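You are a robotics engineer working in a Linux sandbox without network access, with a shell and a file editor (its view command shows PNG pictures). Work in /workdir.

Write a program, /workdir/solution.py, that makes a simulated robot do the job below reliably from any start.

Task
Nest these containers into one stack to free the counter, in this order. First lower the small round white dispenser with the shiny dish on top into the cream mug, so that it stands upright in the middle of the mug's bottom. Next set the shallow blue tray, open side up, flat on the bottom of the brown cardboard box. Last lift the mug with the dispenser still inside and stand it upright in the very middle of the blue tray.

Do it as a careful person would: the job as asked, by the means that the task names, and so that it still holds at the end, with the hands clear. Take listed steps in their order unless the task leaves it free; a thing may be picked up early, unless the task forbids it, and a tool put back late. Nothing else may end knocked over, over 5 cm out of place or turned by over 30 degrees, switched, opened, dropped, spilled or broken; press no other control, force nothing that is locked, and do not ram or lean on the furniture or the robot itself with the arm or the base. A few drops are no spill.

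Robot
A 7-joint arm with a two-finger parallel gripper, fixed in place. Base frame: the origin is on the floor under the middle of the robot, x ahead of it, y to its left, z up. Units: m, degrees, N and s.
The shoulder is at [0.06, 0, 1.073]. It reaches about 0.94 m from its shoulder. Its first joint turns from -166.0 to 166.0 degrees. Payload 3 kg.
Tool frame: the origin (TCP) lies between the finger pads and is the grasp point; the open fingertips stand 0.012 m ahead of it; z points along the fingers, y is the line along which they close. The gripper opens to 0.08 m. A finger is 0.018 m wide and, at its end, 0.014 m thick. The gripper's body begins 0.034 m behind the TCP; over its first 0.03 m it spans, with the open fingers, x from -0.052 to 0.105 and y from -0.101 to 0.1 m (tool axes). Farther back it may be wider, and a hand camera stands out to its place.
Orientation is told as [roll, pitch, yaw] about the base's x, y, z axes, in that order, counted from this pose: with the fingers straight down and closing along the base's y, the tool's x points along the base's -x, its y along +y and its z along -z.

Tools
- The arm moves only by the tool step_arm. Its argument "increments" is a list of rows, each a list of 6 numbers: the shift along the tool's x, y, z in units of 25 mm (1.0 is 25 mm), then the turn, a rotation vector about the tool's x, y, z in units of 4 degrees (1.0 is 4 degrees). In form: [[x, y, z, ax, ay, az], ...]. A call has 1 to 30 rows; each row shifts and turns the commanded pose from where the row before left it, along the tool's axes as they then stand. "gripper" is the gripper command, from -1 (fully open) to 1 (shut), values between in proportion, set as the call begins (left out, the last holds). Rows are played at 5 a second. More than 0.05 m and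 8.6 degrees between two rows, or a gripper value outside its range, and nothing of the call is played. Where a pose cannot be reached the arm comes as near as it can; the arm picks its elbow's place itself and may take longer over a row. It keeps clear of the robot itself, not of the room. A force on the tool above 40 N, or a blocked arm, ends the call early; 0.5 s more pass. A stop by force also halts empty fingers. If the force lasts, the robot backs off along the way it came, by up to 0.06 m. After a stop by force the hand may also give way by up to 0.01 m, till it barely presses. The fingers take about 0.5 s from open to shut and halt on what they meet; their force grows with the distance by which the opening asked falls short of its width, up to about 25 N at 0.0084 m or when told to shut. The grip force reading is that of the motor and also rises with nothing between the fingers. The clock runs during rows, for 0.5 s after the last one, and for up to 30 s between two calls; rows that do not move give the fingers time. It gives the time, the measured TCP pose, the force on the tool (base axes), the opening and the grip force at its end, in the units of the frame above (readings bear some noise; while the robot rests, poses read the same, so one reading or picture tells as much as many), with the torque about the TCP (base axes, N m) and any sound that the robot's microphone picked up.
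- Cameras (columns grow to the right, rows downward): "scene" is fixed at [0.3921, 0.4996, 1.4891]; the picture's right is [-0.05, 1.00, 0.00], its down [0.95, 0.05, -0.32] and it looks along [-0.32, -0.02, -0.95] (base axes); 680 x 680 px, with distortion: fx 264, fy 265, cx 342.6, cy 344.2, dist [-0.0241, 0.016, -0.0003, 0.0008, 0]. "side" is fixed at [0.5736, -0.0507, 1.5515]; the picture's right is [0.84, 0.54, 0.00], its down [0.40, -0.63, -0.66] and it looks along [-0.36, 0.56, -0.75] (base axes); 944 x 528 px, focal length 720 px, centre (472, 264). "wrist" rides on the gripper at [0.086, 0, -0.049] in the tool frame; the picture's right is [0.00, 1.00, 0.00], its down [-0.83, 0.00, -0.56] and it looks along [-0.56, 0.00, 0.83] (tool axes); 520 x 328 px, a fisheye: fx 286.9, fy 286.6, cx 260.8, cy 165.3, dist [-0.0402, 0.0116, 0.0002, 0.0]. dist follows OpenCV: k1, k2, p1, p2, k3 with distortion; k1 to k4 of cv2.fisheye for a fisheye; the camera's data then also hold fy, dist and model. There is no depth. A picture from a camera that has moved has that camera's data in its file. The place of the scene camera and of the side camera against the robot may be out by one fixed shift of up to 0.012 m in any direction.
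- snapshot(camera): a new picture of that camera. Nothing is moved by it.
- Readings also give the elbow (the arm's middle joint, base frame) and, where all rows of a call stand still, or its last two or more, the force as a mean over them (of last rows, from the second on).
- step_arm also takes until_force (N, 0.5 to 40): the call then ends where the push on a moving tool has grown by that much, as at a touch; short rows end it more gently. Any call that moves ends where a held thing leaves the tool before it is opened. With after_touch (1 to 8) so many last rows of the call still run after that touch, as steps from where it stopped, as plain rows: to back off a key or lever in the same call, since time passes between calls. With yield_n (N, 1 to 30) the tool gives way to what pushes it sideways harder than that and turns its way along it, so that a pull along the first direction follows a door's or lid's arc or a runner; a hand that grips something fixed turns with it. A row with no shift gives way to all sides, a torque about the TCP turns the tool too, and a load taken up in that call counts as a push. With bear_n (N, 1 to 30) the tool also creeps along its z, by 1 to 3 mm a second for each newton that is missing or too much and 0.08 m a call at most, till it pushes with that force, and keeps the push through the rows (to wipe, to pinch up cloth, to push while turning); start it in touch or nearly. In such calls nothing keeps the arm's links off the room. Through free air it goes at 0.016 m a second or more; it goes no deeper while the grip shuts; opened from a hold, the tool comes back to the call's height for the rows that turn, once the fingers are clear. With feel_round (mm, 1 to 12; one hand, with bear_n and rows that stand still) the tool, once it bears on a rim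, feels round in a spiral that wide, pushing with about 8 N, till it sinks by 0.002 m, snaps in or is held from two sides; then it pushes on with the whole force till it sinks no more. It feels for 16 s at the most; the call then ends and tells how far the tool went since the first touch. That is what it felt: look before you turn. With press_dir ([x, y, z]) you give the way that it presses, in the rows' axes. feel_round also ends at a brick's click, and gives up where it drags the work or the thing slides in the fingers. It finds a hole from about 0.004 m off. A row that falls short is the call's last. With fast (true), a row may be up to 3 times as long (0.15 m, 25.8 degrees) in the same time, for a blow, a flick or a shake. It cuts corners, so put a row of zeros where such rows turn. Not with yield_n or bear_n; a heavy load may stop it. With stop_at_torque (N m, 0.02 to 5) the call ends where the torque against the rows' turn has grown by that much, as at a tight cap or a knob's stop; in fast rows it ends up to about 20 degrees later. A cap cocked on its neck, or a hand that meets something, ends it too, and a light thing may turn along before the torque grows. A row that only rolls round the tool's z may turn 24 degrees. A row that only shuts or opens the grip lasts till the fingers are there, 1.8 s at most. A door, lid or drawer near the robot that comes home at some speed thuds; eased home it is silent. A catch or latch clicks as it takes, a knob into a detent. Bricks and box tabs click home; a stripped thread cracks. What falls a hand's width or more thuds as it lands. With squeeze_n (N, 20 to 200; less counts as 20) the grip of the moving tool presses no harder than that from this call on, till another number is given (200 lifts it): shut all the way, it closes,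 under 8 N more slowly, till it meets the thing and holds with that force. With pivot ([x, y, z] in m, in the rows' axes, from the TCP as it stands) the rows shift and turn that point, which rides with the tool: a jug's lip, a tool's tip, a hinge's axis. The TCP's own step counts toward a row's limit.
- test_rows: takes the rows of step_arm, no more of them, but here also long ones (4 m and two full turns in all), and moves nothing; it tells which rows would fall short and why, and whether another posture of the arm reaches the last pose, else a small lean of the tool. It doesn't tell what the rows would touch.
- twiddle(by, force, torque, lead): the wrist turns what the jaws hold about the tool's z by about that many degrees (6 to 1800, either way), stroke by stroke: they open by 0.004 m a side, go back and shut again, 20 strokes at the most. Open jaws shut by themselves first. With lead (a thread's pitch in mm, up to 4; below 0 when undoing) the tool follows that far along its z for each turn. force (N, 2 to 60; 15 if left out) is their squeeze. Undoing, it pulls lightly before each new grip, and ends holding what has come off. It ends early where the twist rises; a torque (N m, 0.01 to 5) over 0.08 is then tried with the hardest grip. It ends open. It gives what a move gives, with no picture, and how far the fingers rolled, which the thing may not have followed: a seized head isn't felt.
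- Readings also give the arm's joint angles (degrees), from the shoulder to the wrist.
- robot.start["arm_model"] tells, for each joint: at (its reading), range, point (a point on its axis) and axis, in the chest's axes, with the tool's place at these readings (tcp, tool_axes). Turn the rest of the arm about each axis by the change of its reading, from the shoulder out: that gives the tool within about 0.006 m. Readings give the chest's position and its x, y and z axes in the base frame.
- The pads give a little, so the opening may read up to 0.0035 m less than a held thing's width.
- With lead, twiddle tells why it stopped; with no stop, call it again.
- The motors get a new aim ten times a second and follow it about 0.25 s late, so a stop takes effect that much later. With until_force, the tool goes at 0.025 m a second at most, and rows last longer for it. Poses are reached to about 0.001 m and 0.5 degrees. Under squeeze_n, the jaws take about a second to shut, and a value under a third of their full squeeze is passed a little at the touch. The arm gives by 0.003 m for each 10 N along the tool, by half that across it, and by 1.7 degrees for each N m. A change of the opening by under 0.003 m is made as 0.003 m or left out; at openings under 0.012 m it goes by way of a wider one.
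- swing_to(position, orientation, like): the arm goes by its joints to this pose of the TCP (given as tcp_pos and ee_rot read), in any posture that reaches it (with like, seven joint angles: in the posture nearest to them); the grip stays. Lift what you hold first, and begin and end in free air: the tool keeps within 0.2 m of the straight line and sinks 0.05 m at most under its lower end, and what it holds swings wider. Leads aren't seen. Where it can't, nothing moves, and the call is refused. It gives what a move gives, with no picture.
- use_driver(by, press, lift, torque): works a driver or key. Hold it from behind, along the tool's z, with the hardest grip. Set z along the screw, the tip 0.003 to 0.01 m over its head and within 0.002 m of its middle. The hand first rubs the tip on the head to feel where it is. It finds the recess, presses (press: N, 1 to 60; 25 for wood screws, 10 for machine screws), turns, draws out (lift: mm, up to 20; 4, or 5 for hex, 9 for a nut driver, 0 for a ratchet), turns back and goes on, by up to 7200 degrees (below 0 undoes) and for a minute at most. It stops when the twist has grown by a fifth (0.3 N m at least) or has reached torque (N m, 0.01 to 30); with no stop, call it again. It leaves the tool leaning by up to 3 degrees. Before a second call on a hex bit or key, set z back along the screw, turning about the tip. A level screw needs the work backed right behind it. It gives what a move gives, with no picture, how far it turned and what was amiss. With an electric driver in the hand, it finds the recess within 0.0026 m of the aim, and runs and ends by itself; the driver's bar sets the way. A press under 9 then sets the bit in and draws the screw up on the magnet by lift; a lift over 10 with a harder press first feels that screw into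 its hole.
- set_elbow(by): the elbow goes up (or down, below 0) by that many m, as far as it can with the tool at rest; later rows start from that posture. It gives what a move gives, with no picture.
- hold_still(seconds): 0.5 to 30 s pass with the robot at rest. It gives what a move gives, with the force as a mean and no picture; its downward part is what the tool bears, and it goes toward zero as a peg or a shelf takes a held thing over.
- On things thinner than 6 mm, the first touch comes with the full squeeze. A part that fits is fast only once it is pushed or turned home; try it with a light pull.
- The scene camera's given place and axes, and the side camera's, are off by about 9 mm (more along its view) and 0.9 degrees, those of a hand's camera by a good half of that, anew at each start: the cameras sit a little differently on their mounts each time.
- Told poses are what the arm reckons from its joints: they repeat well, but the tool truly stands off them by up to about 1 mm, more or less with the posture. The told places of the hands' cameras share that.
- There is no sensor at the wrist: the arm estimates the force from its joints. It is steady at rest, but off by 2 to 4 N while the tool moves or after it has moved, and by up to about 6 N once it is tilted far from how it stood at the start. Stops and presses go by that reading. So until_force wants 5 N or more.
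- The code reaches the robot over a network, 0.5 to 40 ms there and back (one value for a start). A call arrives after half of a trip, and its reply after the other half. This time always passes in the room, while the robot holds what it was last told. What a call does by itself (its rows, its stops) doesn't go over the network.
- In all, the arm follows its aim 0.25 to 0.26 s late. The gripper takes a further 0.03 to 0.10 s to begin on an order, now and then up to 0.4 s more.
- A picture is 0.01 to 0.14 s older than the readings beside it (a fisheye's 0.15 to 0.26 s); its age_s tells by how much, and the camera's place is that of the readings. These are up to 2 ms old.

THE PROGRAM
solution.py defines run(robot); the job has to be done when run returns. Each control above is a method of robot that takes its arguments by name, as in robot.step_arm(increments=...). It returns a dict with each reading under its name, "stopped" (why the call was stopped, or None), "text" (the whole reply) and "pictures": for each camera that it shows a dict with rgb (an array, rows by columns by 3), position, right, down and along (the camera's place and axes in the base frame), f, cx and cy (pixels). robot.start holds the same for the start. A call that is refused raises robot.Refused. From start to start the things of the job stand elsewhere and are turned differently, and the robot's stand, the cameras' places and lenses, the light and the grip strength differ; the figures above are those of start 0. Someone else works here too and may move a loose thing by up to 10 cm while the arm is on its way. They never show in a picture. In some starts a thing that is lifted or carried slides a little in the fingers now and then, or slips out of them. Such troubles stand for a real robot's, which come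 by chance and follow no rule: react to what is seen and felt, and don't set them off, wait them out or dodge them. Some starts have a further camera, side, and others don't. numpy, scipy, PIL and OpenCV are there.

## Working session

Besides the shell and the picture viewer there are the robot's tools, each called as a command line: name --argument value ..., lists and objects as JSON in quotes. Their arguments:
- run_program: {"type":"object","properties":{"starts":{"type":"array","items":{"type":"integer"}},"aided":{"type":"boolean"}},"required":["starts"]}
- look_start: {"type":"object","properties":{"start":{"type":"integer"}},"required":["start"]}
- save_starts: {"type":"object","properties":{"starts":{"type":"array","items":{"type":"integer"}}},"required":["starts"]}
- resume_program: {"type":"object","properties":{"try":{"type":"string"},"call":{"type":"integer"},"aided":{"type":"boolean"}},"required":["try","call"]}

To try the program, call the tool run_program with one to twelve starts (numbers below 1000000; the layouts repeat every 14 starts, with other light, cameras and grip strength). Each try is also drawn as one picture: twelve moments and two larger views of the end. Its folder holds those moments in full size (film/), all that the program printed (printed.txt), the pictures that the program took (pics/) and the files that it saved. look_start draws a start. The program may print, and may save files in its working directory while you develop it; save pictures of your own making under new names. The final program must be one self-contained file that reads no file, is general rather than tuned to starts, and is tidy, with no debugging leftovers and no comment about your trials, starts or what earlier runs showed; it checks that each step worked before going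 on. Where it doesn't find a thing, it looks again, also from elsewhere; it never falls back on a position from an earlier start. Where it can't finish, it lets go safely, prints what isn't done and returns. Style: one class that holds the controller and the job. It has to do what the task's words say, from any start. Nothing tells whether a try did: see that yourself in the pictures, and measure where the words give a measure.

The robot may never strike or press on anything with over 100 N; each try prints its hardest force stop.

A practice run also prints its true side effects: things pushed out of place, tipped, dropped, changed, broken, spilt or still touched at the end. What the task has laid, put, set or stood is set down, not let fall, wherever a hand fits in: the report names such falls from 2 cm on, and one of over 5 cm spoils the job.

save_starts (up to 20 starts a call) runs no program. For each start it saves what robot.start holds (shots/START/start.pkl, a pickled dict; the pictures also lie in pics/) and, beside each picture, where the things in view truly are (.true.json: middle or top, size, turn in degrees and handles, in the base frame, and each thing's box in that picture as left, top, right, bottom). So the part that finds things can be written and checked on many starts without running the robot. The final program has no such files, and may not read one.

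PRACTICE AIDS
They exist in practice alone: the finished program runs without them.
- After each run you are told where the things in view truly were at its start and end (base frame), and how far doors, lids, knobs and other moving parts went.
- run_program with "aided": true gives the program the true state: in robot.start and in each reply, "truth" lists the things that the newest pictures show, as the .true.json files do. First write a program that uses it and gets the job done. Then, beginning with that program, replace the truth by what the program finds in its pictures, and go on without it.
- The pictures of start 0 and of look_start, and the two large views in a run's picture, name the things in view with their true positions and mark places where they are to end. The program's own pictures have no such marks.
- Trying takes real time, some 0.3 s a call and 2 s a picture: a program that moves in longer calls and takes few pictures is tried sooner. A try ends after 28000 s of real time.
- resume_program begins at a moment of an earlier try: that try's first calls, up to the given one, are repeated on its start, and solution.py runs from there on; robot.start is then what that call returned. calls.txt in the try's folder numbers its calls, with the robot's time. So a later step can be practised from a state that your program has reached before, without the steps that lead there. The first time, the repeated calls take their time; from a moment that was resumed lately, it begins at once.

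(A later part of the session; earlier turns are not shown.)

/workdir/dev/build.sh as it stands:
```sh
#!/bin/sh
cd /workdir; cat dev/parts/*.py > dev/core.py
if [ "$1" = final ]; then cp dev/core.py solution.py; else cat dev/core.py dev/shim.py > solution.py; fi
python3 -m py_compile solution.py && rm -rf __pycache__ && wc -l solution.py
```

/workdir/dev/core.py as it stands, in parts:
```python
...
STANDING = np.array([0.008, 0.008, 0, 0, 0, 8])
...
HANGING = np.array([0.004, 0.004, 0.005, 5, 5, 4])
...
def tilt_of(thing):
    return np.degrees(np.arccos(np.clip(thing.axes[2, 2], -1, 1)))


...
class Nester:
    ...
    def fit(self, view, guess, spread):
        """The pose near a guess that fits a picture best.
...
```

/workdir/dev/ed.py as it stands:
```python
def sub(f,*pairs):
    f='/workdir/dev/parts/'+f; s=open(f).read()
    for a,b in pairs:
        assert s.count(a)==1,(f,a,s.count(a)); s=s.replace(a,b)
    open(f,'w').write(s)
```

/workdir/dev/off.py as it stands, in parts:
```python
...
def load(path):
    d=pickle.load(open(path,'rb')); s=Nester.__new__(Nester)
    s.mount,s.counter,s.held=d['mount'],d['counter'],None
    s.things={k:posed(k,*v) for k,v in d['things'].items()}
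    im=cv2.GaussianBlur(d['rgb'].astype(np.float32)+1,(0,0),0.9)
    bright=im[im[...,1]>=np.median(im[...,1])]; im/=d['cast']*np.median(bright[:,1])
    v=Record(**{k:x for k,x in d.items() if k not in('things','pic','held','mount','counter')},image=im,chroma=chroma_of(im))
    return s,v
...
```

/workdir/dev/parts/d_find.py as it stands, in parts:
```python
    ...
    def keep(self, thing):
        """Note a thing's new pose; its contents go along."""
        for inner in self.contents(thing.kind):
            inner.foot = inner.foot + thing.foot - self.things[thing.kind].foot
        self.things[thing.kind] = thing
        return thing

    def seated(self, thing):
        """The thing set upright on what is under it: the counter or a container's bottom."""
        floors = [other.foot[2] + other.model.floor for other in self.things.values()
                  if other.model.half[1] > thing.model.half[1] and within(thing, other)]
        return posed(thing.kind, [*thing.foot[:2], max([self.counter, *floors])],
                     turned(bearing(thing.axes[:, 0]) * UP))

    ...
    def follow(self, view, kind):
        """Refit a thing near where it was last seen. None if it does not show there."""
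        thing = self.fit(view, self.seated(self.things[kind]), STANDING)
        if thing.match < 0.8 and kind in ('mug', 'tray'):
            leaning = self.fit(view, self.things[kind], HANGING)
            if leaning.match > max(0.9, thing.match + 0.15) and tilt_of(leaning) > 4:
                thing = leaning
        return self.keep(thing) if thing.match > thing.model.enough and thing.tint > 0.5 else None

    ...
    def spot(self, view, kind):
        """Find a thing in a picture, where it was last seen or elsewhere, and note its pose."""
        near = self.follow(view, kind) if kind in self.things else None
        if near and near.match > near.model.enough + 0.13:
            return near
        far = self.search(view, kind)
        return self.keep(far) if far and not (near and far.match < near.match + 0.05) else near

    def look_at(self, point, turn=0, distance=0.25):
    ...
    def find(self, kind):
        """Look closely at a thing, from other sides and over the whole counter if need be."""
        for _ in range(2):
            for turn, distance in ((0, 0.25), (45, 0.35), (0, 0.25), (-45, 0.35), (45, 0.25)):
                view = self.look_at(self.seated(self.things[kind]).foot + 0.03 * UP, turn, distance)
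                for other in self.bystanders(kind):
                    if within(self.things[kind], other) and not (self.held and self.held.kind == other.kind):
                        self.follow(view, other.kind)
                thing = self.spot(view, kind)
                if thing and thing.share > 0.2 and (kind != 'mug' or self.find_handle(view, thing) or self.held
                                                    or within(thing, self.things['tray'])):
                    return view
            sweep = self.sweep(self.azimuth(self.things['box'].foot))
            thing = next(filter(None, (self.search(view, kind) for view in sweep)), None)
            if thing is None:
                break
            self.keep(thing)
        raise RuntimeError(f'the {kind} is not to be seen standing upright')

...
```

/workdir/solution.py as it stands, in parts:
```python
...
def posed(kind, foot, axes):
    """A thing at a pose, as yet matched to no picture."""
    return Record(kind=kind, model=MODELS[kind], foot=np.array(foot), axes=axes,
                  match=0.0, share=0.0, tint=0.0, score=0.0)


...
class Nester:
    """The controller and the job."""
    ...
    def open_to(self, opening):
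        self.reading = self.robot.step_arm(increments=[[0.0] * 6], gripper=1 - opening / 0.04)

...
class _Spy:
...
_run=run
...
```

```bash
cd /workdir && cat > dev/mkresume.py <<'E'
import sys,pickle,glob,numpy as np
d=pickle.load(open(sys.argv[1],'rb'))
code='''
def _survey(s):
    s.mount=np.array(%r); s.counter=%r; s.cast=np.array(%r)
    s.things={k:posed(k,f,np.array(a)) for k,(f,a) in %r.items()}
    s.open_to(0.08)
Nester.survey=_survey
def run(robot):
    spy=_Spy(robot); spy.start=dict(robot.start); spy.start['pictures']=robot.snapshot(camera='wrist')['pictures']
    _run(spy)
'''%(d['mount'].tolist(),float(d['counter']),d['cast'].tolist(),{k:(f.tolist(),a.tolist()) for k,(f,a) in d['things'].items()})
open('solution.py','a').write(code)
E
sh dev/build.sh; python3 dev/mkresume.py $(ls runs/013_start34/v*.pkl | tail -1)
```

```text
1109 solution.py
```

resume_program --try "013_start34" --call 289

```text
start 34: the program ran to its end; ended at 522 s after 249 calls; force stops 0; side effects: none; picture: runs/023_start34/film.png
truly, at the start (base frame, m): alcohol dispenser middle [0.327, 0.416, 0.784], turned 108.0 degrees; mug middle [0.321, 0.318, 0.797], turned -180.0 degrees; parts tray middle [0.309, 0.602, 0.76], turned 71.0 degrees; box for repaired phones top [0.57, 0.5, 0.752], turned 0.0 degrees; box for repaired phones middle [0.57, 0.5, 0.78], turned 0.0 degrees
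truly, at the end (base frame, m): alcohol dispenser middle [0.567, 0.503, 0.796], turned 103.0 degrees; mug middle [0.551, 0.504, 0.802], turned -175.0 degrees; parts tray middle [0.569, 0.505, 0.762], turned -1.0 degrees; box for repaired phones top [0.57, 0.502, 0.752], turned 0.0 degrees; box for repaired phones middle [0.57, 0.502, 0.78], turned 0.0 degrees; pliers middle [0.629, 0.662, 0.758], turned -15.0 degrees; notebook middle [0.64, 0.31, 0.756], turned 85.0 degrees; insulating tape middle [0.51, 0.8, 0.759], turned 0.0 degrees
Done: the dispenser stands in the mug, the mug in the tray and the tray in the box.
```

```bash
cd /workdir && grep -v '^      d' runs/023_start34/log.txt | cut -c1-170 | head -90
```

```text
#1 t308 [552.7 489.7 955.   45.    9.9   0.1] w 0.0795
   follow box [570.2 500.8 749.9] yaw 0.1 tilt 0.0 m1.00 s0.99 c0.98
   follow tray [569.5 504.5 752.6] yaw -1.6 tilt 0.0 m0.95 s0.40 c0.58
   follow mug [568.6 500.8 754.6] yaw 174.4 tilt 0.0 m0.73 s0.90 c0.79
   follow disp [565.7 498.4 761.1] yaw -10.3 tilt 0.0 m0.62 s0.49 c1.00
   search dispenser None
FAULT dispenser None off [-2.9 -2.4  6.5] disp [570.8 505.8 765.3] yaw -10.6 tilt 9.6 m0.73 s0.52 c1.00
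#2 t310 [551.6 486.2 946.8  45.    9.9   0.1] w 0.0795
   follow box [570.  501.  749.9] yaw 0.1 tilt 0.0 m1.00 s1.00 c0.99
   follow tray [569.4 505.  752.6] yaw -1.0 tilt 0.0 m0.97 s0.31 c0.57
FAULT tray None off [-0.5  4.   2.7] tray [569.4 504.9 752.8] yaw -1.0 tilt 0.5 m0.93 s0.31 c0.57
#3 t312 [550.9 483.5 948.5  45.    9.9   0.1] w 0.0795
   follow box [569.9 500.6 749.9] yaw 0.0 tilt 0.0 m0.99 s1.00 c0.99
   follow tray [569.2 505.  752.6] yaw -1.0 tilt 0.0 m0.97 s0.32 c0.57
   follow mug [569.7 506.9 759.6] yaw 174.2 tilt 7.8 m0.99 s0.91 c0.93
   handle True 172.8
FAULT mug the mug does not stand flat in the tray off [0.5 1.9 7. ] mug [569.7 507.2 759.9] yaw 172.7 tilt 8.0 m1.00 s0.94 c0.92
GRIP mug [0.    0.    0.095] 225 0 0 [ 0.5652  0.4963  0.8438 37.665  -6.7902  3.8332]
#4 t315 [586.1 507.1 907.5  38.   -6.6   4. ] w 0.0795
   follow mug [570.  507.6 759.9] yaw 172.7 tilt 7.9 m0.95 s0.96 c0.92
#5 t319 [587.4 510.6 877.6  37.5  -6.9   4.1] w 0.0795
   follow mug [569.8 507.8 760. ] yaw 172.7 tilt 8.0 m0.95 s0.94 c0.92
   straddled True [0.5893 0.5149 0.8478] [0.589, 0.5147, 0.8474] [1.4, -0.5, -0.9] foot None
#6 t332 [589.  514.7 847.5  38.   -6.9   4.1] w 0.0795
   follow FAIL mug [570.7 506.9 754.6] yaw 172.7 tilt 0.0 m0.40 s0.85 c0.77
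PICK mug False
#7 t337 [552.  489.8 948.7  45.    9.9  -0.1] w 0.0795
   follow box [569.9 500.9 749.9] yaw 0.1 tilt 0.0 m1.00 s0.99 c0.98
   follow tray [569.2 504.6 752.6] yaw -1.6 tilt 0.0 m1.00 s0.42 c0.57
   follow mug [569.5 507.5 759.9] yaw 172.7 tilt 8.1 m1.00 s0.94 c0.92
   handle True 172.7
FAULT mug the mug does not stand flat in the tray off [0.2 2.9 7.3] mug [569.5 507.5 759.9] yaw 172.7 tilt 8.1 m1.00 s0.94 c0.92
GRIP mug [0.    0.    0.095] -45 0 0 [  0.5651   0.4964   0.8441 128.1297  -4.1026  -6.9571]
#8 t342 [580.8 465.6 902.2 128.2  -3.9  -7. ] w 0.0795
   follow mug [569.8 507.6 759.5] yaw 172.7 tilt 8.1 m0.91 s0.95 c0.80
#9 t346 [581.9 468.8 871.5 128.2  -3.9  -7. ] w 0.0795
   follow mug [559.1 512.9 754.6] yaw 172.7 tilt 0.0 m0.67 s1.00 c0.88
PICK mug False
#10 t352 [541.5 494.4 948.9  46.1   9.9   0.1] w 0.0795
   follow box [569.8 500.8 749.9] yaw 0.0 tilt 0.0 m1.00 s1.00 c0.99
   follow tray [569.4 504.3 752.6] yaw -1.5 tilt 0.0 m0.85 s0.49 c0.51
   follow FAIL mug [554.8 502.3 754.6] yaw 172.7 tilt 0.0 m0.44 s0.87 c0.69
   search mug mug [568.9 500.7 754.6] yaw -0.0 tilt 0.0 m0.73 s0.88 c0.82
   handle True 170.2
FAULT mug the mug does not stand flat in the tray off [-0.5 -3.7  2. ] mug [570.1 506.9 759.6] yaw 170.1 tilt 7.7 m1.00 s0.91 c0.95
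GRIP mug [0.    0.    0.095] 225 0 0 [ 0.5689  0.5007  0.8396 35.25    0.      0.    ]
#11 t356 [594.3 518.1 900.3  35.5   0.2  -0.2] w 0.0795
   follow mug [570.1 501.  754.6] yaw 170.2 tilt 0.0 m0.74 s0.95 c0.91
#12 t360 [594.3 519.  870.   35.5  -0.2  -0.1] w 0.0795
   follow mug [572.5 505.  754.6] yaw 170.2 tilt 0.0 m0.63 s0.93 c0.89
   straddled True [0.597  0.5223 0.8396] [0.5969, 0.5222, 0.8393] [2.1, 0.8, 0.6] foot None
#13 t373 [596.9 522.2 839.3  35.5  -0.2  -0.1] w 0.0795
   follow FAIL mug [569.4 507.8 754.6] yaw 170.2 tilt 0.0 m0.47 s0.81 c0.85
PICK mug False
#14 t378 [554.7 486.9 948.8  44.6  10.   -0.1] w 0.0795
   follow box [570.  500.8 749.9] yaw 0.1 tilt 0.0 m1.00 s0.99 c0.99
   follow tray [569.4 504.8 752.6] yaw -1.2 tilt 0.0 m0.95 s0.40 c0.61
   follow mug [568.8 500.9 754.6] yaw 170.2 tilt 0.0 m0.72 s0.89 c0.80
   search mug mug [565.6 495.5 754.6] yaw 0.0 tilt 0.0 m0.77 s0.98 c0.87
   handle True 169.5
FAULT mug the mug does not stand flat in the tray off [-3.9 -9.2  2. ] mug [569.6 503.7 760. ] yaw 169.4 tilt 6.1 m1.00 s0.87 c0.96
GRIP mug [0.    0.    0.095] 180 0 0 [  0.5656   0.4955   0.8396 -10.5      0.       0.    ]
#15 t383 [595.5 489.8 900.9 -10.4   0.    0.1] w 0.0795
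   follow mug [566.4 495.2 754.6] yaw 169.5 tilt 0.0 m0.73 s0.96 c0.93
#16 t386 [596.4 490.  868.8 -10.4   0.    0.1] w 0.0795
   follow mug [565.3 495.5 754.6] yaw 169.5 tilt 0.0 m0.64 s0.96 c0.92
   straddled True [0.5948 0.4901 0.8396] [0.5948, 0.4898, 0.8398] [1.6, -0.4, -0.1] foot None
#17 t399 [594.8 489.8 839.8 -10.3   0.    0.1] w 0.0795
   follow FAIL mug [565.5 496.  754.6] yaw 169.5 tilt 0.0 m0.58 s0.82 c0.88
PICK mug False
#18 t405 [548.  477.4 948.7  44.6  10.1  -0.1] w 0.0795
   follow box [570.1 500.9 749.9] yaw 0.0 tilt 0.0 m1.00 s1.00 c0.98
   follow tray [569.5 505.5 752.6] yaw -0.1 tilt 0.0 m1.00 s0.23 c0.91
   follow mug [569.7 506.7 760. ] yaw 169.4 tilt 7.5 m0.99 s0.86 c0.95
   handle True 172.6
FAULT mug the mug does not stand flat in the tray off [0.2 1.2 7.4] mug [569.9 507.4 760.1] yaw 172.6 tilt 8.0 m1.00 s0.92 c0.90
GRIP mug [0.    0.    0.095] 225 0 0 [ 0.5653  0.4964  0.8443 37.5377 -6.5599  3.7035]
#19 t409 [587.2 507.4 907.9  37.7  -6.5   3.8] w 0.0795
   follow mug [569.9 507.6 759.9] yaw 172.6 tilt 8.0 m0.96 s0.96 c0.92
#20 t412 [587.8 511.6 877.4  37.7  -6.9   3.9] w 0.0795
   follow mug [569.7 507.5 759.6] yaw 172.6 tilt 8.0 m0.94 s0.94 c0.93
   straddled True [0.5893 0.5145 0.8474] [0.5893, 0.5146, 0.8478] [1.2, -0.4, 0.8] foot None
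#21 t425 [589.3 514.5 847.8  37.7  -6.8   4.4] w 0.0795
   follow FAIL mug [575.3 503.4 754.6] yaw 172.6 tilt 0.0 m0.35 s0.84 c0.78
PICK mug False
#22 t429 [552.3 490.3 948.8  44.8  10.1   0. ] w 0.0795
   follow box [569.9 500.7 749.9] yaw 0.0 tilt 0.0 m1.00 s0.99 c0.99
   follow tray [569.1 504.5 752.6] yaw -1.4 tilt 0.0 m1.00 s0.35 c0.68
   follow mug [569.4 507.4 760. ] yaw 172.6 tilt 8.0 m1.00 s0.95 c0.93
   handle True 172.9
```

```bash
cd /workdir && python3 - <<'E'
import sys
sys.path.insert(0,'dev')
from ed import sub
sub('d_find.py',('''        thing = self.fit(view, self.seated(self.things[kind]), STANDING)
        if thing.match < 0.8 and kind in ('mug', 'tray'):
            leaning = self.fit(view, self.things[kind], HANGING)
            if leaning.match > max(0.9, thing.match + 0.15) and tilt_of(leaning) > 4:
                thing = leaning
''','''        last = self.things[kind]
        thing = self.fit(view, self.seated(last), STANDING)
        if thing.match < 0.8 and kind in ('mug', 'tray'):
            leaning = self.fit(view, last, HANGING)
            needed = thing.match if tilt_of(last) > 4 else max(0.9, thing.match + 0.15)
            if leaning.match > needed and tilt_of(leaning) > 4:
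                thing = leaning
'''))
E
sh dev/build.sh; python3 dev/mkresume.py $(ls runs/013_start34/v*.pkl | tail -1)
```

```text
1111 solution.py
```

resume_program --try "013_start34" --call 289

```text
start 34: the program ran to its end; ended at 469 s after 178 calls; force stops 0; side effects: none; picture: runs/024_start34/film.png
truly, at the start (base frame, m): alcohol dispenser middle [0.327, 0.416, 0.784], turned 108.0 degrees; mug middle [0.321, 0.318, 0.797], turned -180.0 degrees; parts tray middle [0.309, 0.602, 0.76], turned 71.0 degrees; box for repaired phones top [0.57, 0.5, 0.752], turned 0.0 degrees; box for repaired phones middle [0.57, 0.5, 0.78], turned 0.0 degrees
truly, at the end (base frame, m): alcohol dispenser middle [0.531, 0.505, 0.796], turned 170.0 degrees; mug middle [0.53, 0.491, 0.802], turned -111.0 degrees; parts tray middle [0.536, 0.507, 0.762], turned 66.0 degrees; box for repaired phones top [0.565, 0.501, 0.752], turned 1.0 degrees; box for repaired phones middle [0.565, 0.501, 0.78], turned 1.0 degrees; pliers middle [0.629, 0.662, 0.758], turned -15.0 degrees; notebook middle [0.64, 0.31, 0.756], turned 85.0 degrees; insulating tape middle [0.51, 0.8, 0.759], turned 0.0 degrees
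Done: the dispenser stands in the mug, the mug in the tray and the tray in the box.
```

```bash
cd /workdir && grep -v '^      d' runs/024_start34/log.txt | cut -c1-170 | sed -n '17,60p'
```

```text
#4 t316 [545.7 478.6 948.4  44.6   9.8  -0.1] w 0.0795
   follow box [569.9 501.1 749.9] yaw 0.1 tilt 0.0 m1.00 s1.00 c0.99
   follow tray [569.3 505.7 752.6] yaw -0.2 tilt 0.0 m1.00 s0.22 c0.90
   follow mug [569.3 506.7 760. ] yaw 174.3 tilt 7.5 m1.00 s0.86 c0.95
   handle True 172.5
FAULT mug the mug does not stand flat in the tray off [-0.   1.1  7.4] mug [569.8 507.5 760. ] yaw 172.5 tilt 8.0 m1.00 s0.92 c0.91
GRIP mug [0.    0.    0.095] 225 0 0 [ 0.5651  0.4965  0.8443 37.431  -6.4504  3.7523]
#5 t320 [586.  507.1 907.3  37.5  -6.5   3.8] w 0.0795
   follow mug [569.9 507.5 759.8] yaw 172.5 tilt 7.9 m0.96 s0.96 c0.92
#6 t323 [588.2 511.4 877.9  37.5  -6.5   3.8] w 0.0795
   follow mug [569.9 507.7 759.8] yaw 172.5 tilt 8.0 m0.95 s0.94 c0.93
   straddled True [0.5894 0.5147 0.8475] [0.5894, 0.5148, 0.8477] [-0.2, 1.4, 0.2] foot None
#7 t336 [589.4 514.8 847.6  37.5  -6.7   4.2] w 0.0795
   follow mug [570.6 507.7 760.2] yaw 172.5 tilt 8.3 m0.81 s0.79 c0.85
#8 t340 [566.  496.1 844.5  37.4  -7.2   4.4] w 0.0795
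   follow mug [570.4 507.6 760.2] yaw 172.5 tilt 8.4 m0.88 s0.52 c0.65
PICK mug True
   MOVE FAILED [ 0.5661  0.4964  0.8688 37.2679 -7.2964  4.1209] [ 0.5668  0.4959  0.8698 37.4    -7.4     4.1   ] stopped in row 4: the held thing left the tool; the com
LIFT False
#9 t348 [552.9 489.  948.   44.5  10.   -0.1] w 0.0797
   follow box [565.8 500.3 749.9] yaw 1.1 tilt 0.0 m0.91 s0.97 c0.86
   follow FAIL tray [556.6 504.9 752.6] yaw 0.5 tilt 0.0 m0.32 s0.45 c0.36
   follow FAIL mug [576.2 514.3 754.6] yaw 172.5 tilt 0.0 m0.23 s0.84 c0.22
   search mug mug [540.3 527.3 754.6] yaw 0.0 tilt 0.0 m0.82 s0.90 c0.84
   handle True -166.5
FAULT mug the mug does not stand flat in the tray off [-24.9  22.4   2. ] mug [549.2 517.1 760.1] yaw -166.2 tilt 8.0 m0.98 s0.92 c0.85
GRIP mug [0.    0.    0.095] 225 0 0 [ 0.5403  0.5273  0.8396 58.5     0.      0.    ]
#10 t353 [556.  553.  899.3  58.6   0.    0. ] w 0.0797
   follow mug [539.9 526.9 754.6] yaw -166.5 tilt 0.0 m0.75 s0.95 c0.94
#11 t356 [555.4 552.6 869.7  58.6   0.    0. ] w 0.0797
   follow mug [541.5 527.1 754.6] yaw -166.5 tilt 0.0 m0.61 s0.93 c0.90
   straddled True [0.5572 0.5527 0.8396] [0.5569, 0.5533, 0.8392] [2.8, -1.3, 0.9] foot None
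#12 t369 [556.9 553.3 839.2  58.6   0.    0. ] w 0.0797
   follow FAIL mug [541.1 528.4 754.6] yaw -166.5 tilt 0.0 m0.51 s0.77 c0.84
PICK mug False
#13 t374 [524.  508.6 947.8  47.7   9.8  -0.2] w 0.0797
   follow box [565.7 500.5 749.9] yaw 1.1 tilt 0.0 m1.00 s0.87 c0.98
   follow FAIL tray [554.8 506.5 752.6] yaw 2.7 tilt 0.0 m0.29 s0.53 c0.33
   follow mug [548.9 517.4 760.2] yaw -166.2 tilt 7.9 m1.00 s0.92 c0.86
   handle True -170.5
FAULT mug the mug does not stand flat in the tray off [-16.2  12.3   7.5] mug [548.9 517.2 760.4] yaw -170.5 tilt 8.0 m1.00 s0.91 c0.87
GRIP mug [0.    0.    0.095] 180 0 0 [ 0.5399  0.5249  0.8444  9.5184 -5.131  -5.9854]
#14 t378 [563.3 535.1 906.9   9.7  -5.1  -6. ] w 0.0797
   follow mug [549.5 516.7 760.4] yaw -170.4 tilt 8.3 m0.99 s0.95 c0.94
```

```bash
cd /workdir && python3 - <<'E'
import sys
sys.path.insert(0,'dev')
from ed import sub
sub('d_find.py',("if thing.match < 0.8 and kind in ('mug', 'tray'):","if thing.match < 0.85 and kind in ('mug', 'tray'):"),
('''        return self.keep(far) if far and not (near and far.match < near.match + 0.05) else near
''','''        if not far or near and far.match < near.match + 0.05:
            return near
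        self.keep(far)
        return far if tilt_of(far) > 4 else self.follow(view, kind) or far
'''),
("                        self.follow(view, other.kind)\n","                        self.spot(view, other.kind)\n"))
E
sh dev/build.sh
```

```text
1114 solution.py
```

run_program --starts '[75,76,77,78,79,80,83,84,86,87,88,89]'

```text
start 75: the program ran to its end; ended at 210 s after 207 calls; force stops 0; side effects: none; picture: runs/025_start75/film.png
truly, at the start (base frame, m): alcohol dispenser middle [0.325, 0.396, 0.784], turned 136.0 degrees; mug middle [0.388, 0.234, 0.797], turned 90.0 degrees; parts tray middle [0.308, 0.632, 0.76], turned 84.0 degrees; box for repaired phones top [0.534, 0.51, 0.752], turned 0.0 degrees; notebook middle [0.604, 0.32, 0.756], turned 85.0 degrees
truly, at the end (base frame, m): alcohol dispenser middle [0.536, 0.51, 0.796], turned -110.0 degrees; mug middle [0.519, 0.504, 0.802], turned -159.0 degrees; parts tray middle [0.536, 0.511, 0.762], turned 0.0 degrees; box for repaired phones top [0.534, 0.51, 0.752], turned 0.0 degrees; box for repaired phones middle [0.534, 0.51, 0.78], turned 0.0 degrees; pliers middle [0.593, 0.672, 0.758], turned -15.0 degrees; notebook middle [0.604, 0.32, 0.756], turned 85.0 degrees; insulating tape middle [0.474, 0.81, 0.759], turned 0.0 degrees
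truly, parts that move: orange cupboard door turns from 0 (shut) to 100 (open) degrees: 0 at the start, 0 to 0 on the way, 0 at the end
Done: the dispenser stands in the mug, the mug in the tray and the tray in the box.

start 76: the program ran to its end; ended at 247 s after 256 calls; force stops 0; side effects: none; picture: runs/025_start76/film.png
truly, at the start (base frame, m): alcohol dispenser middle [0.327, 0.416, 0.784], turned 108.0 degrees; mug middle [0.321, 0.318, 0.797], turned -180.0 degrees; parts tray middle [0.309, 0.602, 0.76], turned 71.0 degrees; box for repaired phones top [0.57, 0.5, 0.752], turned 0.0 degrees
truly, at the end (base frame, m): alcohol dispenser middle [0.574, 0.498, 0.796], turned 106.0 degrees; mug middle [0.554, 0.498, 0.802], turned -177.0 degrees; parts tray middle [0.572, 0.498, 0.762], turned -1.0 degrees; box for repaired phones top [0.571, 0.5, 0.752], turned 0.0 degrees; box for repaired phones middle [0.571, 0.5, 0.78], turned 0.0 degrees; notebook middle [0.64, 0.31, 0.756], turned 85.0 degrees; pliers middle [0.629, 0.662, 0.758], turned -15.0 degrees; insulating tape middle [0.51, 0.8, 0.759], turned 0.0 degrees
truly, parts that move: orange cupboard door turns from 0 (shut) to 100 (open) degrees: 0 at the start, 0 to 0 on the way, 0 at the end
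Done: the dispenser stands in the mug, the mug in the tray and the tray in the box.

start 77: the program ran to its end; ended at 209 s after 208 calls; force stops 0; side effects: none; picture: runs/025_start77/film.png
truly, at the start (base frame, m): alcohol dispenser middle [0.392, 0.347, 0.784], turned -131.0 degrees; mug middle [0.386, 0.222, 0.797], turned -30.0 degrees; parts tray middle [0.314, 0.6, 0.76], turned 74.0 degrees; box for repaired phones top [0.521, 0.529, 0.752], turned -179.0 degrees
truly, at the end (base frame, m): alcohol dispenser middle [0.523, 0.528, 0.796], turned -97.0 degrees; mug middle [0.539, 0.531, 0.802], turned 4.0 degrees; parts tray middle [0.521, 0.529, 0.762], turned 1.0 degrees; box for repaired phones top [0.521, 0.529, 0.752], turned -179.0 degrees; box for repaired phones middle [0.521, 0.529, 0.78], turned -179.0 degrees; pliers middle [0.589, 0.672, 0.758], turned -15.0 degrees; notebook middle [0.6, 0.32, 0.756], turned 85.0 degrees; insulating tape middle [0.47, 0.81, 0.759], turned 0.0 degrees
Done: the dispenser stands in the mug, the mug in the tray and the tray in the box.

start 78: the program ran to its end; ended at 200 s after 195 calls; force stops 0; side effects: none; picture: runs/025_start78/film.png
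truly, at the start (base frame, m): alcohol dispenser middle [0.316, 0.393, 0.784], turned -36.0 degrees; mug middle [0.327, 0.218, 0.797], turned -121.0 degrees; parts tray middle [0.344, 0.587, 0.759], turned 13.0 degrees; box for repaired phones top [0.57, 0.407, 0.752], turned 0.0 degrees; box for repaired phones middle [0.57, 0.407, 0.78], turned 0.0 degrees; notebook middle [0.64, 0.217, 0.756], turned 85.0 degrees
truly, at the end (base frame, m): alcohol dispenser middle [0.57, 0.412, 0.796], turned -91.0 degrees; mug middle [0.553, 0.408, 0.802], turned -178.0 degrees; parts tray middle [0.571, 0.408, 0.762], turned -1.0 degrees; box for repaired phones top [0.57, 0.407, 0.752], turned 0.0 degrees; box for repaired phones middle [0.57, 0.407, 0.78], turned 0.0 degrees; pliers middle [0.629, 0.569, 0.758], turned -15.0 degrees; notebook middle [0.64, 0.217, 0.756], turned 85.0 degrees; insulating tape middle [0.51, 0.707, 0.759], turned 0.0 degrees
truly, parts that move: orange cupboard door turns from 0 (shut) to 100 (open) degrees: 0 at the start, 0 to 0 on the way, 0 at the end
Done: the dispenser stands in the mug, the mug in the tray and the tray in the box.

start 79: the program ran to its end; ended at 195 s after 193 calls; force stops 0; side effects: none; picture: runs/025_start79/film.png
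truly, at the start (base frame, m): alcohol dispenser middle [0.363, 0.472, 0.784], turned -34.0 degrees; mug middle [0.352, 0.296, 0.797], turned 158.0 degrees; parts tray middle [0.382, 0.572, 0.759], turned -4.0 degrees; box for repaired phones top [0.57, 0.455, 0.752], turned 0.0 degrees; notebook middle [0.64, 0.265, 0.756], turned 85.0 degrees
truly, at the end (base frame, m): alcohol dispenser middle [0.57, 0.456, 0.796], turned -15.0 degrees; mug middle [0.551, 0.454, 0.802], turned -176.0 degrees; parts tray middle [0.57, 0.456, 0.762], turned 0.0 degrees; box for repaired phones top [0.57, 0.455, 0.752], turned 0.0 degrees; box for repaired phones middle [0.57, 0.455, 0.78], turned 0.0 degrees; pliers middle [0.629, 0.617, 0.758], turned -15.0 degrees; notebook middle [0.64, 0.265, 0.756], turned 85.0 degrees; insulating tape middle [0.51, 0.755, 0.759], turned 0.0 degrees
truly, parts that move: orange cupboard door turns from 0 (shut) to 100 (open) degrees: 0 at the start, 0 to 0 on the way, 0 at the end
Done: the dispenser stands in the mug, the mug in the tray and the tray in the box.

start 80: the program ran to its end; ended at 217 s after 217 calls; force stops 0; side effects: none; picture: runs/025_start80/film.png
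truly, at the start (base frame, m): alcohol dispenser middle [0.361, 0.512, 0.784], turned -60.0 degrees; mug middle [0.362, 0.388, 0.797], turned -132.0 degrees; parts tray middle [0.376, 0.831, 0.76], turned -22.0 degrees; box for repaired phones top [0.548, 0.51, 0.752], turned 0.0 degrees; notebook middle [0.618, 0.32, 0.756], turned 85.0 degrees; box for repaired phones middle [0.548, 0.51, 0.78], turned 0.0 degrees
truly, at the end (base frame, m): alcohol dispenser middle [0.55, 0.513, 0.796], turned -117.0 degrees; mug middle [0.531, 0.51, 0.802], turned -175.0 degrees; parts tray middle [0.549, 0.512, 0.762], turned 0.0 degrees; box for repaired phones top [0.548, 0.51, 0.752], turned 0.0 degrees; box for repaired phones middle [0.548, 0.51, 0.78], turned 0.0 degrees; pliers middle [0.607, 0.672, 0.758], turned -15.0 degrees; notebook middle [0.618, 0.32, 0.756], turned 85.0 degrees; insulating tape middle [0.488, 0.81, 0.759], turned 0.0 degrees
Done: the dispenser stands in the mug, the mug in the tray and the tray in the box.

start 83: the program ran to its end; ended at 209 s after 207 calls; force stops 0; side effects: none; picture: runs/025_start83/film.png
truly, at the start (base frame, m): alcohol dispenser middle [0.623, 0.101, 0.784], turned 44.0 degrees; mug middle [0.403, -0.063, 0.797], turned 154.0 degrees; parts tray middle [0.749, 0.285, 0.76], turned -162.0 degrees; box for repaired phones top [0.736, -0.015, 0.752], turned -45.0 degrees
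truly, at the end (base frame, m): alcohol dispenser middle [0.736, -0.015, 0.796], turned 37.0 degrees; mug middle [0.723, -0.003, 0.802], turned 138.0 degrees; parts tray middle [0.736, -0.015, 0.762], turned 135.0 degrees; box for repaired phones top [0.736, -0.015, 0.752], turned -45.0 degrees; box for repaired phones middle [0.736, -0.015, 0.78], turned -45.0 degrees; pliers middle [0.893, 0.059, 0.758], turned -60.0 degrees; notebook middle [0.651, -0.198, 0.756], turned 40.0 degrees; insulating tape middle [0.906, 0.24, 0.759], turned -45.0 degrees; cotton bud pot middle [1.096, 0.064, 0.797], turned -45.0 degrees
Done: the dispenser stands in the mug, the mug in the tray and the tray in the box.

start 84: the program ran to its end; ended at 225 s after 226 calls; force stops 0; side effects: none; picture: runs/025_start84/film.png
truly, at the start (base frame, m): alcohol dispenser middle [0.305, 0.304, 0.785], turned 116.0 degrees; mug middle [0.434, 0.294, 0.797], turned -91.0 degrees; parts tray middle [0.416, 0.719, 0.759], turned -91.0 degrees; box for repaired phones top [0.57, 0.472, 0.752], turned 0.0 degrees; box for repaired phones middle [0.57, 0.472, 0.78], turned 0.0 degrees
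truly, at the end (base frame, m): alcohol dispenser middle [0.57, 0.472, 0.796], turned -145.0 degrees; mug middle [0.588, 0.473, 0.802], turned 1.0 degrees; parts tray middle [0.57, 0.473, 0.762], turned 180.0 degrees; box for repaired phones top [0.57, 0.472, 0.752], turned 0.0 degrees; box for repaired phones middle [0.57, 0.472, 0.78], turned 0.0 degrees; pliers middle [0.629, 0.634, 0.758], turned -15.0 degrees; notebook middle [0.64, 0.282, 0.756], turned 85.0 degrees; insulating tape middle [0.51, 0.772, 0.759], turned 0.0 degrees
truly, parts that move: orange cupboard door turns from 0 (shut) to 100 (open) degrees: 0 at the start, 0 to 0 on the way, 0 at the end
Done: the dispenser stands in the mug, the mug in the tray and the tray in the box.

start 86: the program ran to its end; ended at 259 s after 258 calls; force stops 0; side effects: tray was dropped, not set down; parts tray was let fall 6 cm into its place; picture: runs/025_start86/film.png
truly, at the start (base frame, m): alcohol dispenser middle [0.373, 0.465, 0.784], turned -70.0 degrees; mug middle [0.386, 0.25, 0.797], turned 5.0 degrees; parts tray middle [0.455, 0.746, 0.759], turned -93.0 degrees; box for repaired phones top [0.568, 0.56, 0.752], turned 0.0 degrees; notebook middle [0.638, 0.37, 0.756], turned 85.0 degrees
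truly, at the end (base frame, m): alcohol dispenser middle [0.556, 0.599, 0.796], turned -56.0 degrees; mug middle [0.572, 0.607, 0.802], turned 28.0 degrees; parts tray middle [0.556, 0.598, 0.762], turned -178.0 degrees; box for repaired phones top [0.568, 0.56, 0.752], turned 0.0 degrees; box for repaired phones middle [0.568, 0.56, 0.78], turned 0.0 degrees; pliers middle [0.627, 0.722, 0.758], turned -15.0 degrees; notebook middle [0.638, 0.37, 0.756], turned 85.0 degrees; insulating tape middle [0.508, 0.86, 0.759], turned 0.0 degrees
truly, parts that move: orange cupboard door turns from 0 (shut) to 100 (open) degrees: 0 at the start, 0 to 0 on the way, 0 at the end
Done: the dispenser stands in the mug, the mug in the tray and the tray in the box.

start 87: the program ran to its end; ended at 208 s after 197 calls; force stops 0; side effects: none; picture: runs/025_start87/film.png
truly, at the start (base frame, m): alcohol dispenser middle [0.409, 0.553, 0.784], turned 20.0 degrees; mug middle [0.476, 0.33, 0.797], turned -101.0 degrees; parts tray middle [0.364, 0.67, 0.759], turned 114.0 degrees; box for repaired phones top [0.611, 0.51, 0.752], turned 0.0 degrees
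truly, at the end (base frame, m): alcohol dispenser middle [0.609, 0.51, 0.796], turned -67.0 degrees; mug middle [0.592, 0.509, 0.802], turned -177.0 degrees; parts tray middle [0.61, 0.51, 0.762], turned 180.0 degrees; box for repaired phones top [0.611, 0.51, 0.752], turned 0.0 degrees; box for repaired phones middle [0.611, 0.51, 0.78], turned 0.0 degrees; pliers middle [0.67, 0.672, 0.758], turned -15.0 degrees; notebook middle [0.681, 0.32, 0.756], turned 85.0 degrees; insulating tape middle [0.551, 0.81, 0.759], turned 0.0 degrees; cotton bud pot middle [0.73, 0.82, 0.797], turned 0.0 degrees
Done: the dispenser stands in the mug, the mug in the tray and the tray in the box.

start 88: the program ran to its end; ended at 253 s after 240 calls; force stops 0; side effects: none; picture: runs/025_start88/film.png
truly, at the start (base frame, m): alcohol dispenser middle [0.308, 0.507, 0.785], turned -93.0 degrees; mug middle [0.343, 0.275, 0.797], turned 20.0 degrees; parts tray middle [0.388, 0.742, 0.759], turned 140.0 degrees; box for repaired phones top [0.604, 0.51, 0.752], turned 0.0 degrees
truly, at the end (base frame, m): alcohol dispenser middle [0.602, 0.511, 0.796], turned -121.0 degrees; mug middle [0.62, 0.512, 0.802], turned 4.0 degrees; parts tray middle [0.603, 0.511, 0.762], turned 179.0 degrees; box for repaired phones top [0.604, 0.51, 0.752], turned 0.0 degrees; box for repaired phones middle [0.604, 0.51, 0.78], turned 0.0 degrees; pliers middle [0.663, 0.672, 0.758], turned -15.0 degrees; notebook middle [0.674, 0.32, 0.756], turned 85.0 degrees; insulating tape middle [0.544, 0.81, 0.759], turned 0.0 degrees; cotton bud pot middle [0.73, 0.82, 0.797], turned 0.0 degrees
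Done: the dispenser stands in the mug, the mug in the tray and the tray in the box.

start 89: the program ran to its end; ended at 198 s after 197 calls; force stops 0; side effects: none; picture: runs/025_start89/film.png
truly, at the start (base frame, m): alcohol dispenser middle [0.325, 0.396, 0.784], turned 136.0 degrees; mug middle [0.388, 0.234, 0.797], turned 90.0 degrees; parts tray middle [0.308, 0.632, 0.76], turned 84.0 degrees; box for repaired phones top [0.534, 0.51, 0.752], turned 0.0 degrees
truly, at the end (base frame, m): alcohol dispenser middle [0.538, 0.51, 0.796], turned -131.0 degrees; mug middle [0.518, 0.507, 0.802], turned -176.0 degrees; parts tray middle [0.536, 0.509, 0.762], turned 0.0 degrees; box for repaired phones top [0.534, 0.51, 0.752], turned 0.0 degrees; box for repaired phones middle [0.534, 0.51, 0.78], turned 0.0 degrees; pliers middle [0.593, 0.672, 0.758], turned -15.0 degrees; notebook middle [0.604, 0.32, 0.756], turned 85.0 degrees; insulating tape middle [0.474, 0.81, 0.759], turned 0.0 degrees
truly, parts that move: orange cupboard door turns from 0 (shut) to 100 (open) degrees: 0 at the start, 0 to 0 on the way, 0 at the end
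Done: the dispenser stands in the mug, the mug in the tray and the tray in the box.
```

```bash
cd /workdir && python3 dev/sumlog.py 025
```

```text
75 |D #7ffd pick! #9ffd |D b6 z34 ok[-1.1 -0.8 6.5] |T b8 z5 ok[1. 0.2 2.7] |M b23 z5 ok[-0.3 0.3 2. ] ok[ 0.9 -0.5 6.5] ok[1.3 0.7 2.7] ok[-0.1 0.3 2. ]
76 |D b6 set! ok[ 2.8 -0.6 6.5] |T b10 #18SLIP set! #20fft |T b10 #24SLIP set! #26fft |T b8 z6 ok[ 0.7 -1.7 2.7] |M b21 z6 ok[-0.2 0.1 2. ] ok[ 2.7 -0.1 6.5] ok[ 0.6 -1.4 2.7] ok[-0.3 0.1 2. ]
77 |D b6 z34 ok[ 0.5 -1.6 6.5] |T #15fft pick! #17fft |T b8 z6 ok[0.4 0.2 2.7] |M b21 z5 ok[0.4 0.2 2. ] ok[ 1.6 -1.1 6.5] ok[0.1 0.4 2.7] ok[0.4 0.2 2. ]
78 |D b5 z33 ok[-3.4 1. 6.5] |T b6 z5 ok[1.5 0.6 2.7] |M b22 z5 ok[-0.6 0.9 2. ] ok[-0.4 3.4 6.5] ok[1. 0.8 2.7] ok[-0.5 0.9 2. ]
79 |D b6 z35 ok[ 0.9 -0.7 6.5] |T b6 z5 ok[-0.1 0.4 2.7] |M b23 z6 ok[-0.3 0.6 2. ] ok[ 1.2 -0. 6.5] ok[-0.4 0.3 2.7] ok[-0.4 0.6 2. ]
80 |D #9ffd pick! #11ffd |D b6 z34 ok[0.3 0.9 6.5] |T b7 z5 ok[0.6 1.7 2.7] |M b22 z6 ok[0.3 0.2 2. ] ok[1.2 0.6 6.5] ok[0.4 2.1 2.7] ok[0.2 0.3 2. ]
83 |D #7ffd pick! #9ffd |D b6 z34 ok[-0.4 -0.4 6.5] |T b8 z5 ok[ 0.2 -0.4 2.7] |M b23 z6 ok[0.4 0.6 2. ] ok[-0.3 -0.4 6.5] ok[-0.5 -0.8 2.7] ok[0.3 0.8 2. ]
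84 |D #9ffd pick! #11ffd |D b6 z34 ok[-0.7 -0.1 6.5] |T b5 z4 ok[-0.3 0.5 2.7] |M b23 z14 CAME z14 ok[0.1 0.2 2. ] ok[ 0.2 -1.2 6.5] ok[-0.3 1.1 2.7] ok[0.5 0.3 2. ]
86 |D #9SLIP lift! |D #14SLIP lift! |D #17ffd pick! #19ffd |D b5 z34 ok[-0.1 0.6 6.5] |T b6 #31SLIP set! #32fft ok[-11.6 38.3 2.7] |M b22 z6 #43nohandle ok[0.2 0.5 2. ] ok[-0.1 1.1 6.5] ok[-11.9 37.6 2.7] #46nohandle ok[0.2 0.4 2. ]
87 |D b6 z34 ok[ 0.3 -1.6 6.5] |T b8 z4 ok[-0.9 0.6 2.7] |M b23 z5 ok[0.4 0.1 2. ] ok[-1. -0.7 6.5] ok[-1.2 0.6 2.7] ok[0.5 0.2 2. ]
88 |D b6 z34 ok[-0.4 -0.7 6.5] |T b6 #19SLIP set! |T b8 b4 z3 ok[-1.6 0.7 2.7] |M b22 z5 ok[-0. 0.3 2. ] ok[-0.4 -0.5 6.5] ok[-1.7 1.2 2.7] ok[0. 0.4 2. ]
89 |D b6 z34 #12nod ok[ 1.6 -2.4 6.5] |T b7 z6 ok[2.1 0.1 2.7] |M b22 z6 ok[-0.1 0.1 2. ] ok[2.1 1.4 6.5] ok[ 2.2 -0.8 2.7] ok[-0.2 0.1 2. ]
```

```bash
cd /workdir && awk '/GRIP disp/{f=1} /GRIP tray/{f=0} f' runs/025_start76/log.txt | cut -c1-260 | grep -v '^      d' | tail -22;  awk '/GRIP tray/{f=1} /GRIP mug/{f=0} f' runs/025_start86/log.txt | cut -c1-260 | grep -v '^      d' | tail -16; grep -n -i 'left' runs/025_start86/calls.txt; sed -n '168,176p' runs/025_start86/calls.txt
```

```text
#8 t39 [326.5 416.5 839.2  59.9   0.1  -0.1] w 0.072
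   follow disp [326.3 416.1 750.2] yaw -0.0 tilt 0.0 m0.97 s0.70 c1.00
   straddled True [0.3263 0.4161 0.8252] [0.3263, 0.4164, 0.8249] [2.1, 1.5, -1.2] foot None
#9 t46 [326.3 416.4 824.9  59.9   0.1  -0.1] w 0.072
   follow disp [326.2 416.5 750.2] yaw -0.0 tilt 0.0 m0.96 s0.67 c1.00
PICK dispenser True
#10 t50 [326.5 416.7 849.6  59.9   0.1  -0.1] w 0.0459
   hold True disp [326.3 416.9 774.2] yaw -0.1 tilt 0.1 m0.94 s0.57 c1.00 [-0.2  0.5 75.4] bite 5.6
LIFT True
#11 t55 [337.7 318.4 938.4  57.1  -0.1  -0.1] w 0.0
   hold False disp [337.6 318.9 863. ] yaw -2.9 tilt 0.3 m0.00 s0.00 c0.00 [-0.2  0.5 75.4] bite 5.6
SET False
#12 t60 [338.8 320.6 951.4  49.   20.    0.1] w 0.0797
   follow mug [337.8 318.3 750.2] yaw -167.8 tilt 0.0 m0.97 s0.96 c0.98
   follow disp [340.7 317.7 756.7] yaw -2.9 tilt 0.0 m0.69 s0.74 c0.98
   search dispenser disp [340.6 317.7 756.7] yaw 0.0 tilt 0.0 m0.73 s0.73 c0.99
FAULT dispenser None off [ 2.8 -0.6  6.5] disp [344.1 319.2 757.5] yaw -2.9 tilt 3.4 m0.74 s0.78 c1.00
#13 t64 [548.2 483.  943.2  44.7  10.3   0.1] w 0.0797
   follow box [568.9 500.6 750.2] yaw 0.0 tilt 0.0 m1.00 s1.00 c0.99
#14 t68 [308.1 606.9 945.2  67.6  19.9  -0.1] w 0.0797
   follow tray [307.8 602.1 750.2] yaw 71.1 tilt 0.0 m0.98 s1.00 c1.00
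FAULT tray the tray is not in the box off [-261.1  101.5    0. ] tray [307.7 602.  751.1] yaw 71.2 tilt 0.4 m0.97 s1.00 c1.00
LIFT True
   MOVE FAILED [ 0.523   0.5867  0.8531 -0.0797  0.      0.    ] [ 0.4926  0.6121  0.8511 21.3     0.     -4.4   ] stopped in row 12: the held thing left the tool; the commanded pose is now the measured one [-2.1, 0.4, -0.9] [55.3, 53.0, 0.4, 69.3, -4.5, 60.3,
SET False
#32 t184 [523.3 564.8 947.   50.5  10.   -0.1] w 0.0796
   follow box [567.9 559.8 750.4] yaw -0.0 tilt 0.0 m1.00 s1.00 c0.98
   follow FAIL tray [531.9 589.2 753.1] yaw 16.8 tilt 0.0 m0.26 s0.94 c0.53
   search tray tray [556.2 598.1 753.1] yaw 2.5 tilt 0.0 m1.00 s1.00 c1.00
   follow tray [556.2 598.1 753.1] yaw 2.6 tilt 0.0 m1.00 s1.00 c1.00
FAULT tray None off [-11.6  38.3   2.7] tray [556.4 598.3 752.5] yaw 2.5 tilt 0.5 m1.00 s1.00 c1.00
#33 t187 [521.  555.6 939.9  50.    0.1  -0.1] w 0.0796
   follow box [568.3 560.  750.4] yaw 0.0 tilt 0.0 m1.00 s0.95 c0.98
   follow tray [556.5 597.7 753.1] yaw 2.3 tilt 0.0 m1.00 s1.00 c1.00
#34 t191 [368.5 248.9 947.3  39.   20.   -0.3] w 0.0796
   follow mug [367.6 248.1 750.4] yaw 4.8 tilt 0.0 m0.94 s1.00 c1.00
   handle True 4.8
FAULT mug the mug is not in the tray off [-188.9 -349.6   -2.7] mug [367.4 247.5 750.6] yaw 4.7 tilt 0.4 m0.94 s1.00 c1.00
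168 174.2 s step_arm
169 177.1 s step_arm
170 178.0 s step_arm
171 179.3 s step_arm
172 180.1 s step_arm
173 181.2 s step_arm
174 182.9 s step_arm
175 184.0 s hold_still
176 184.0 s snapshot
```

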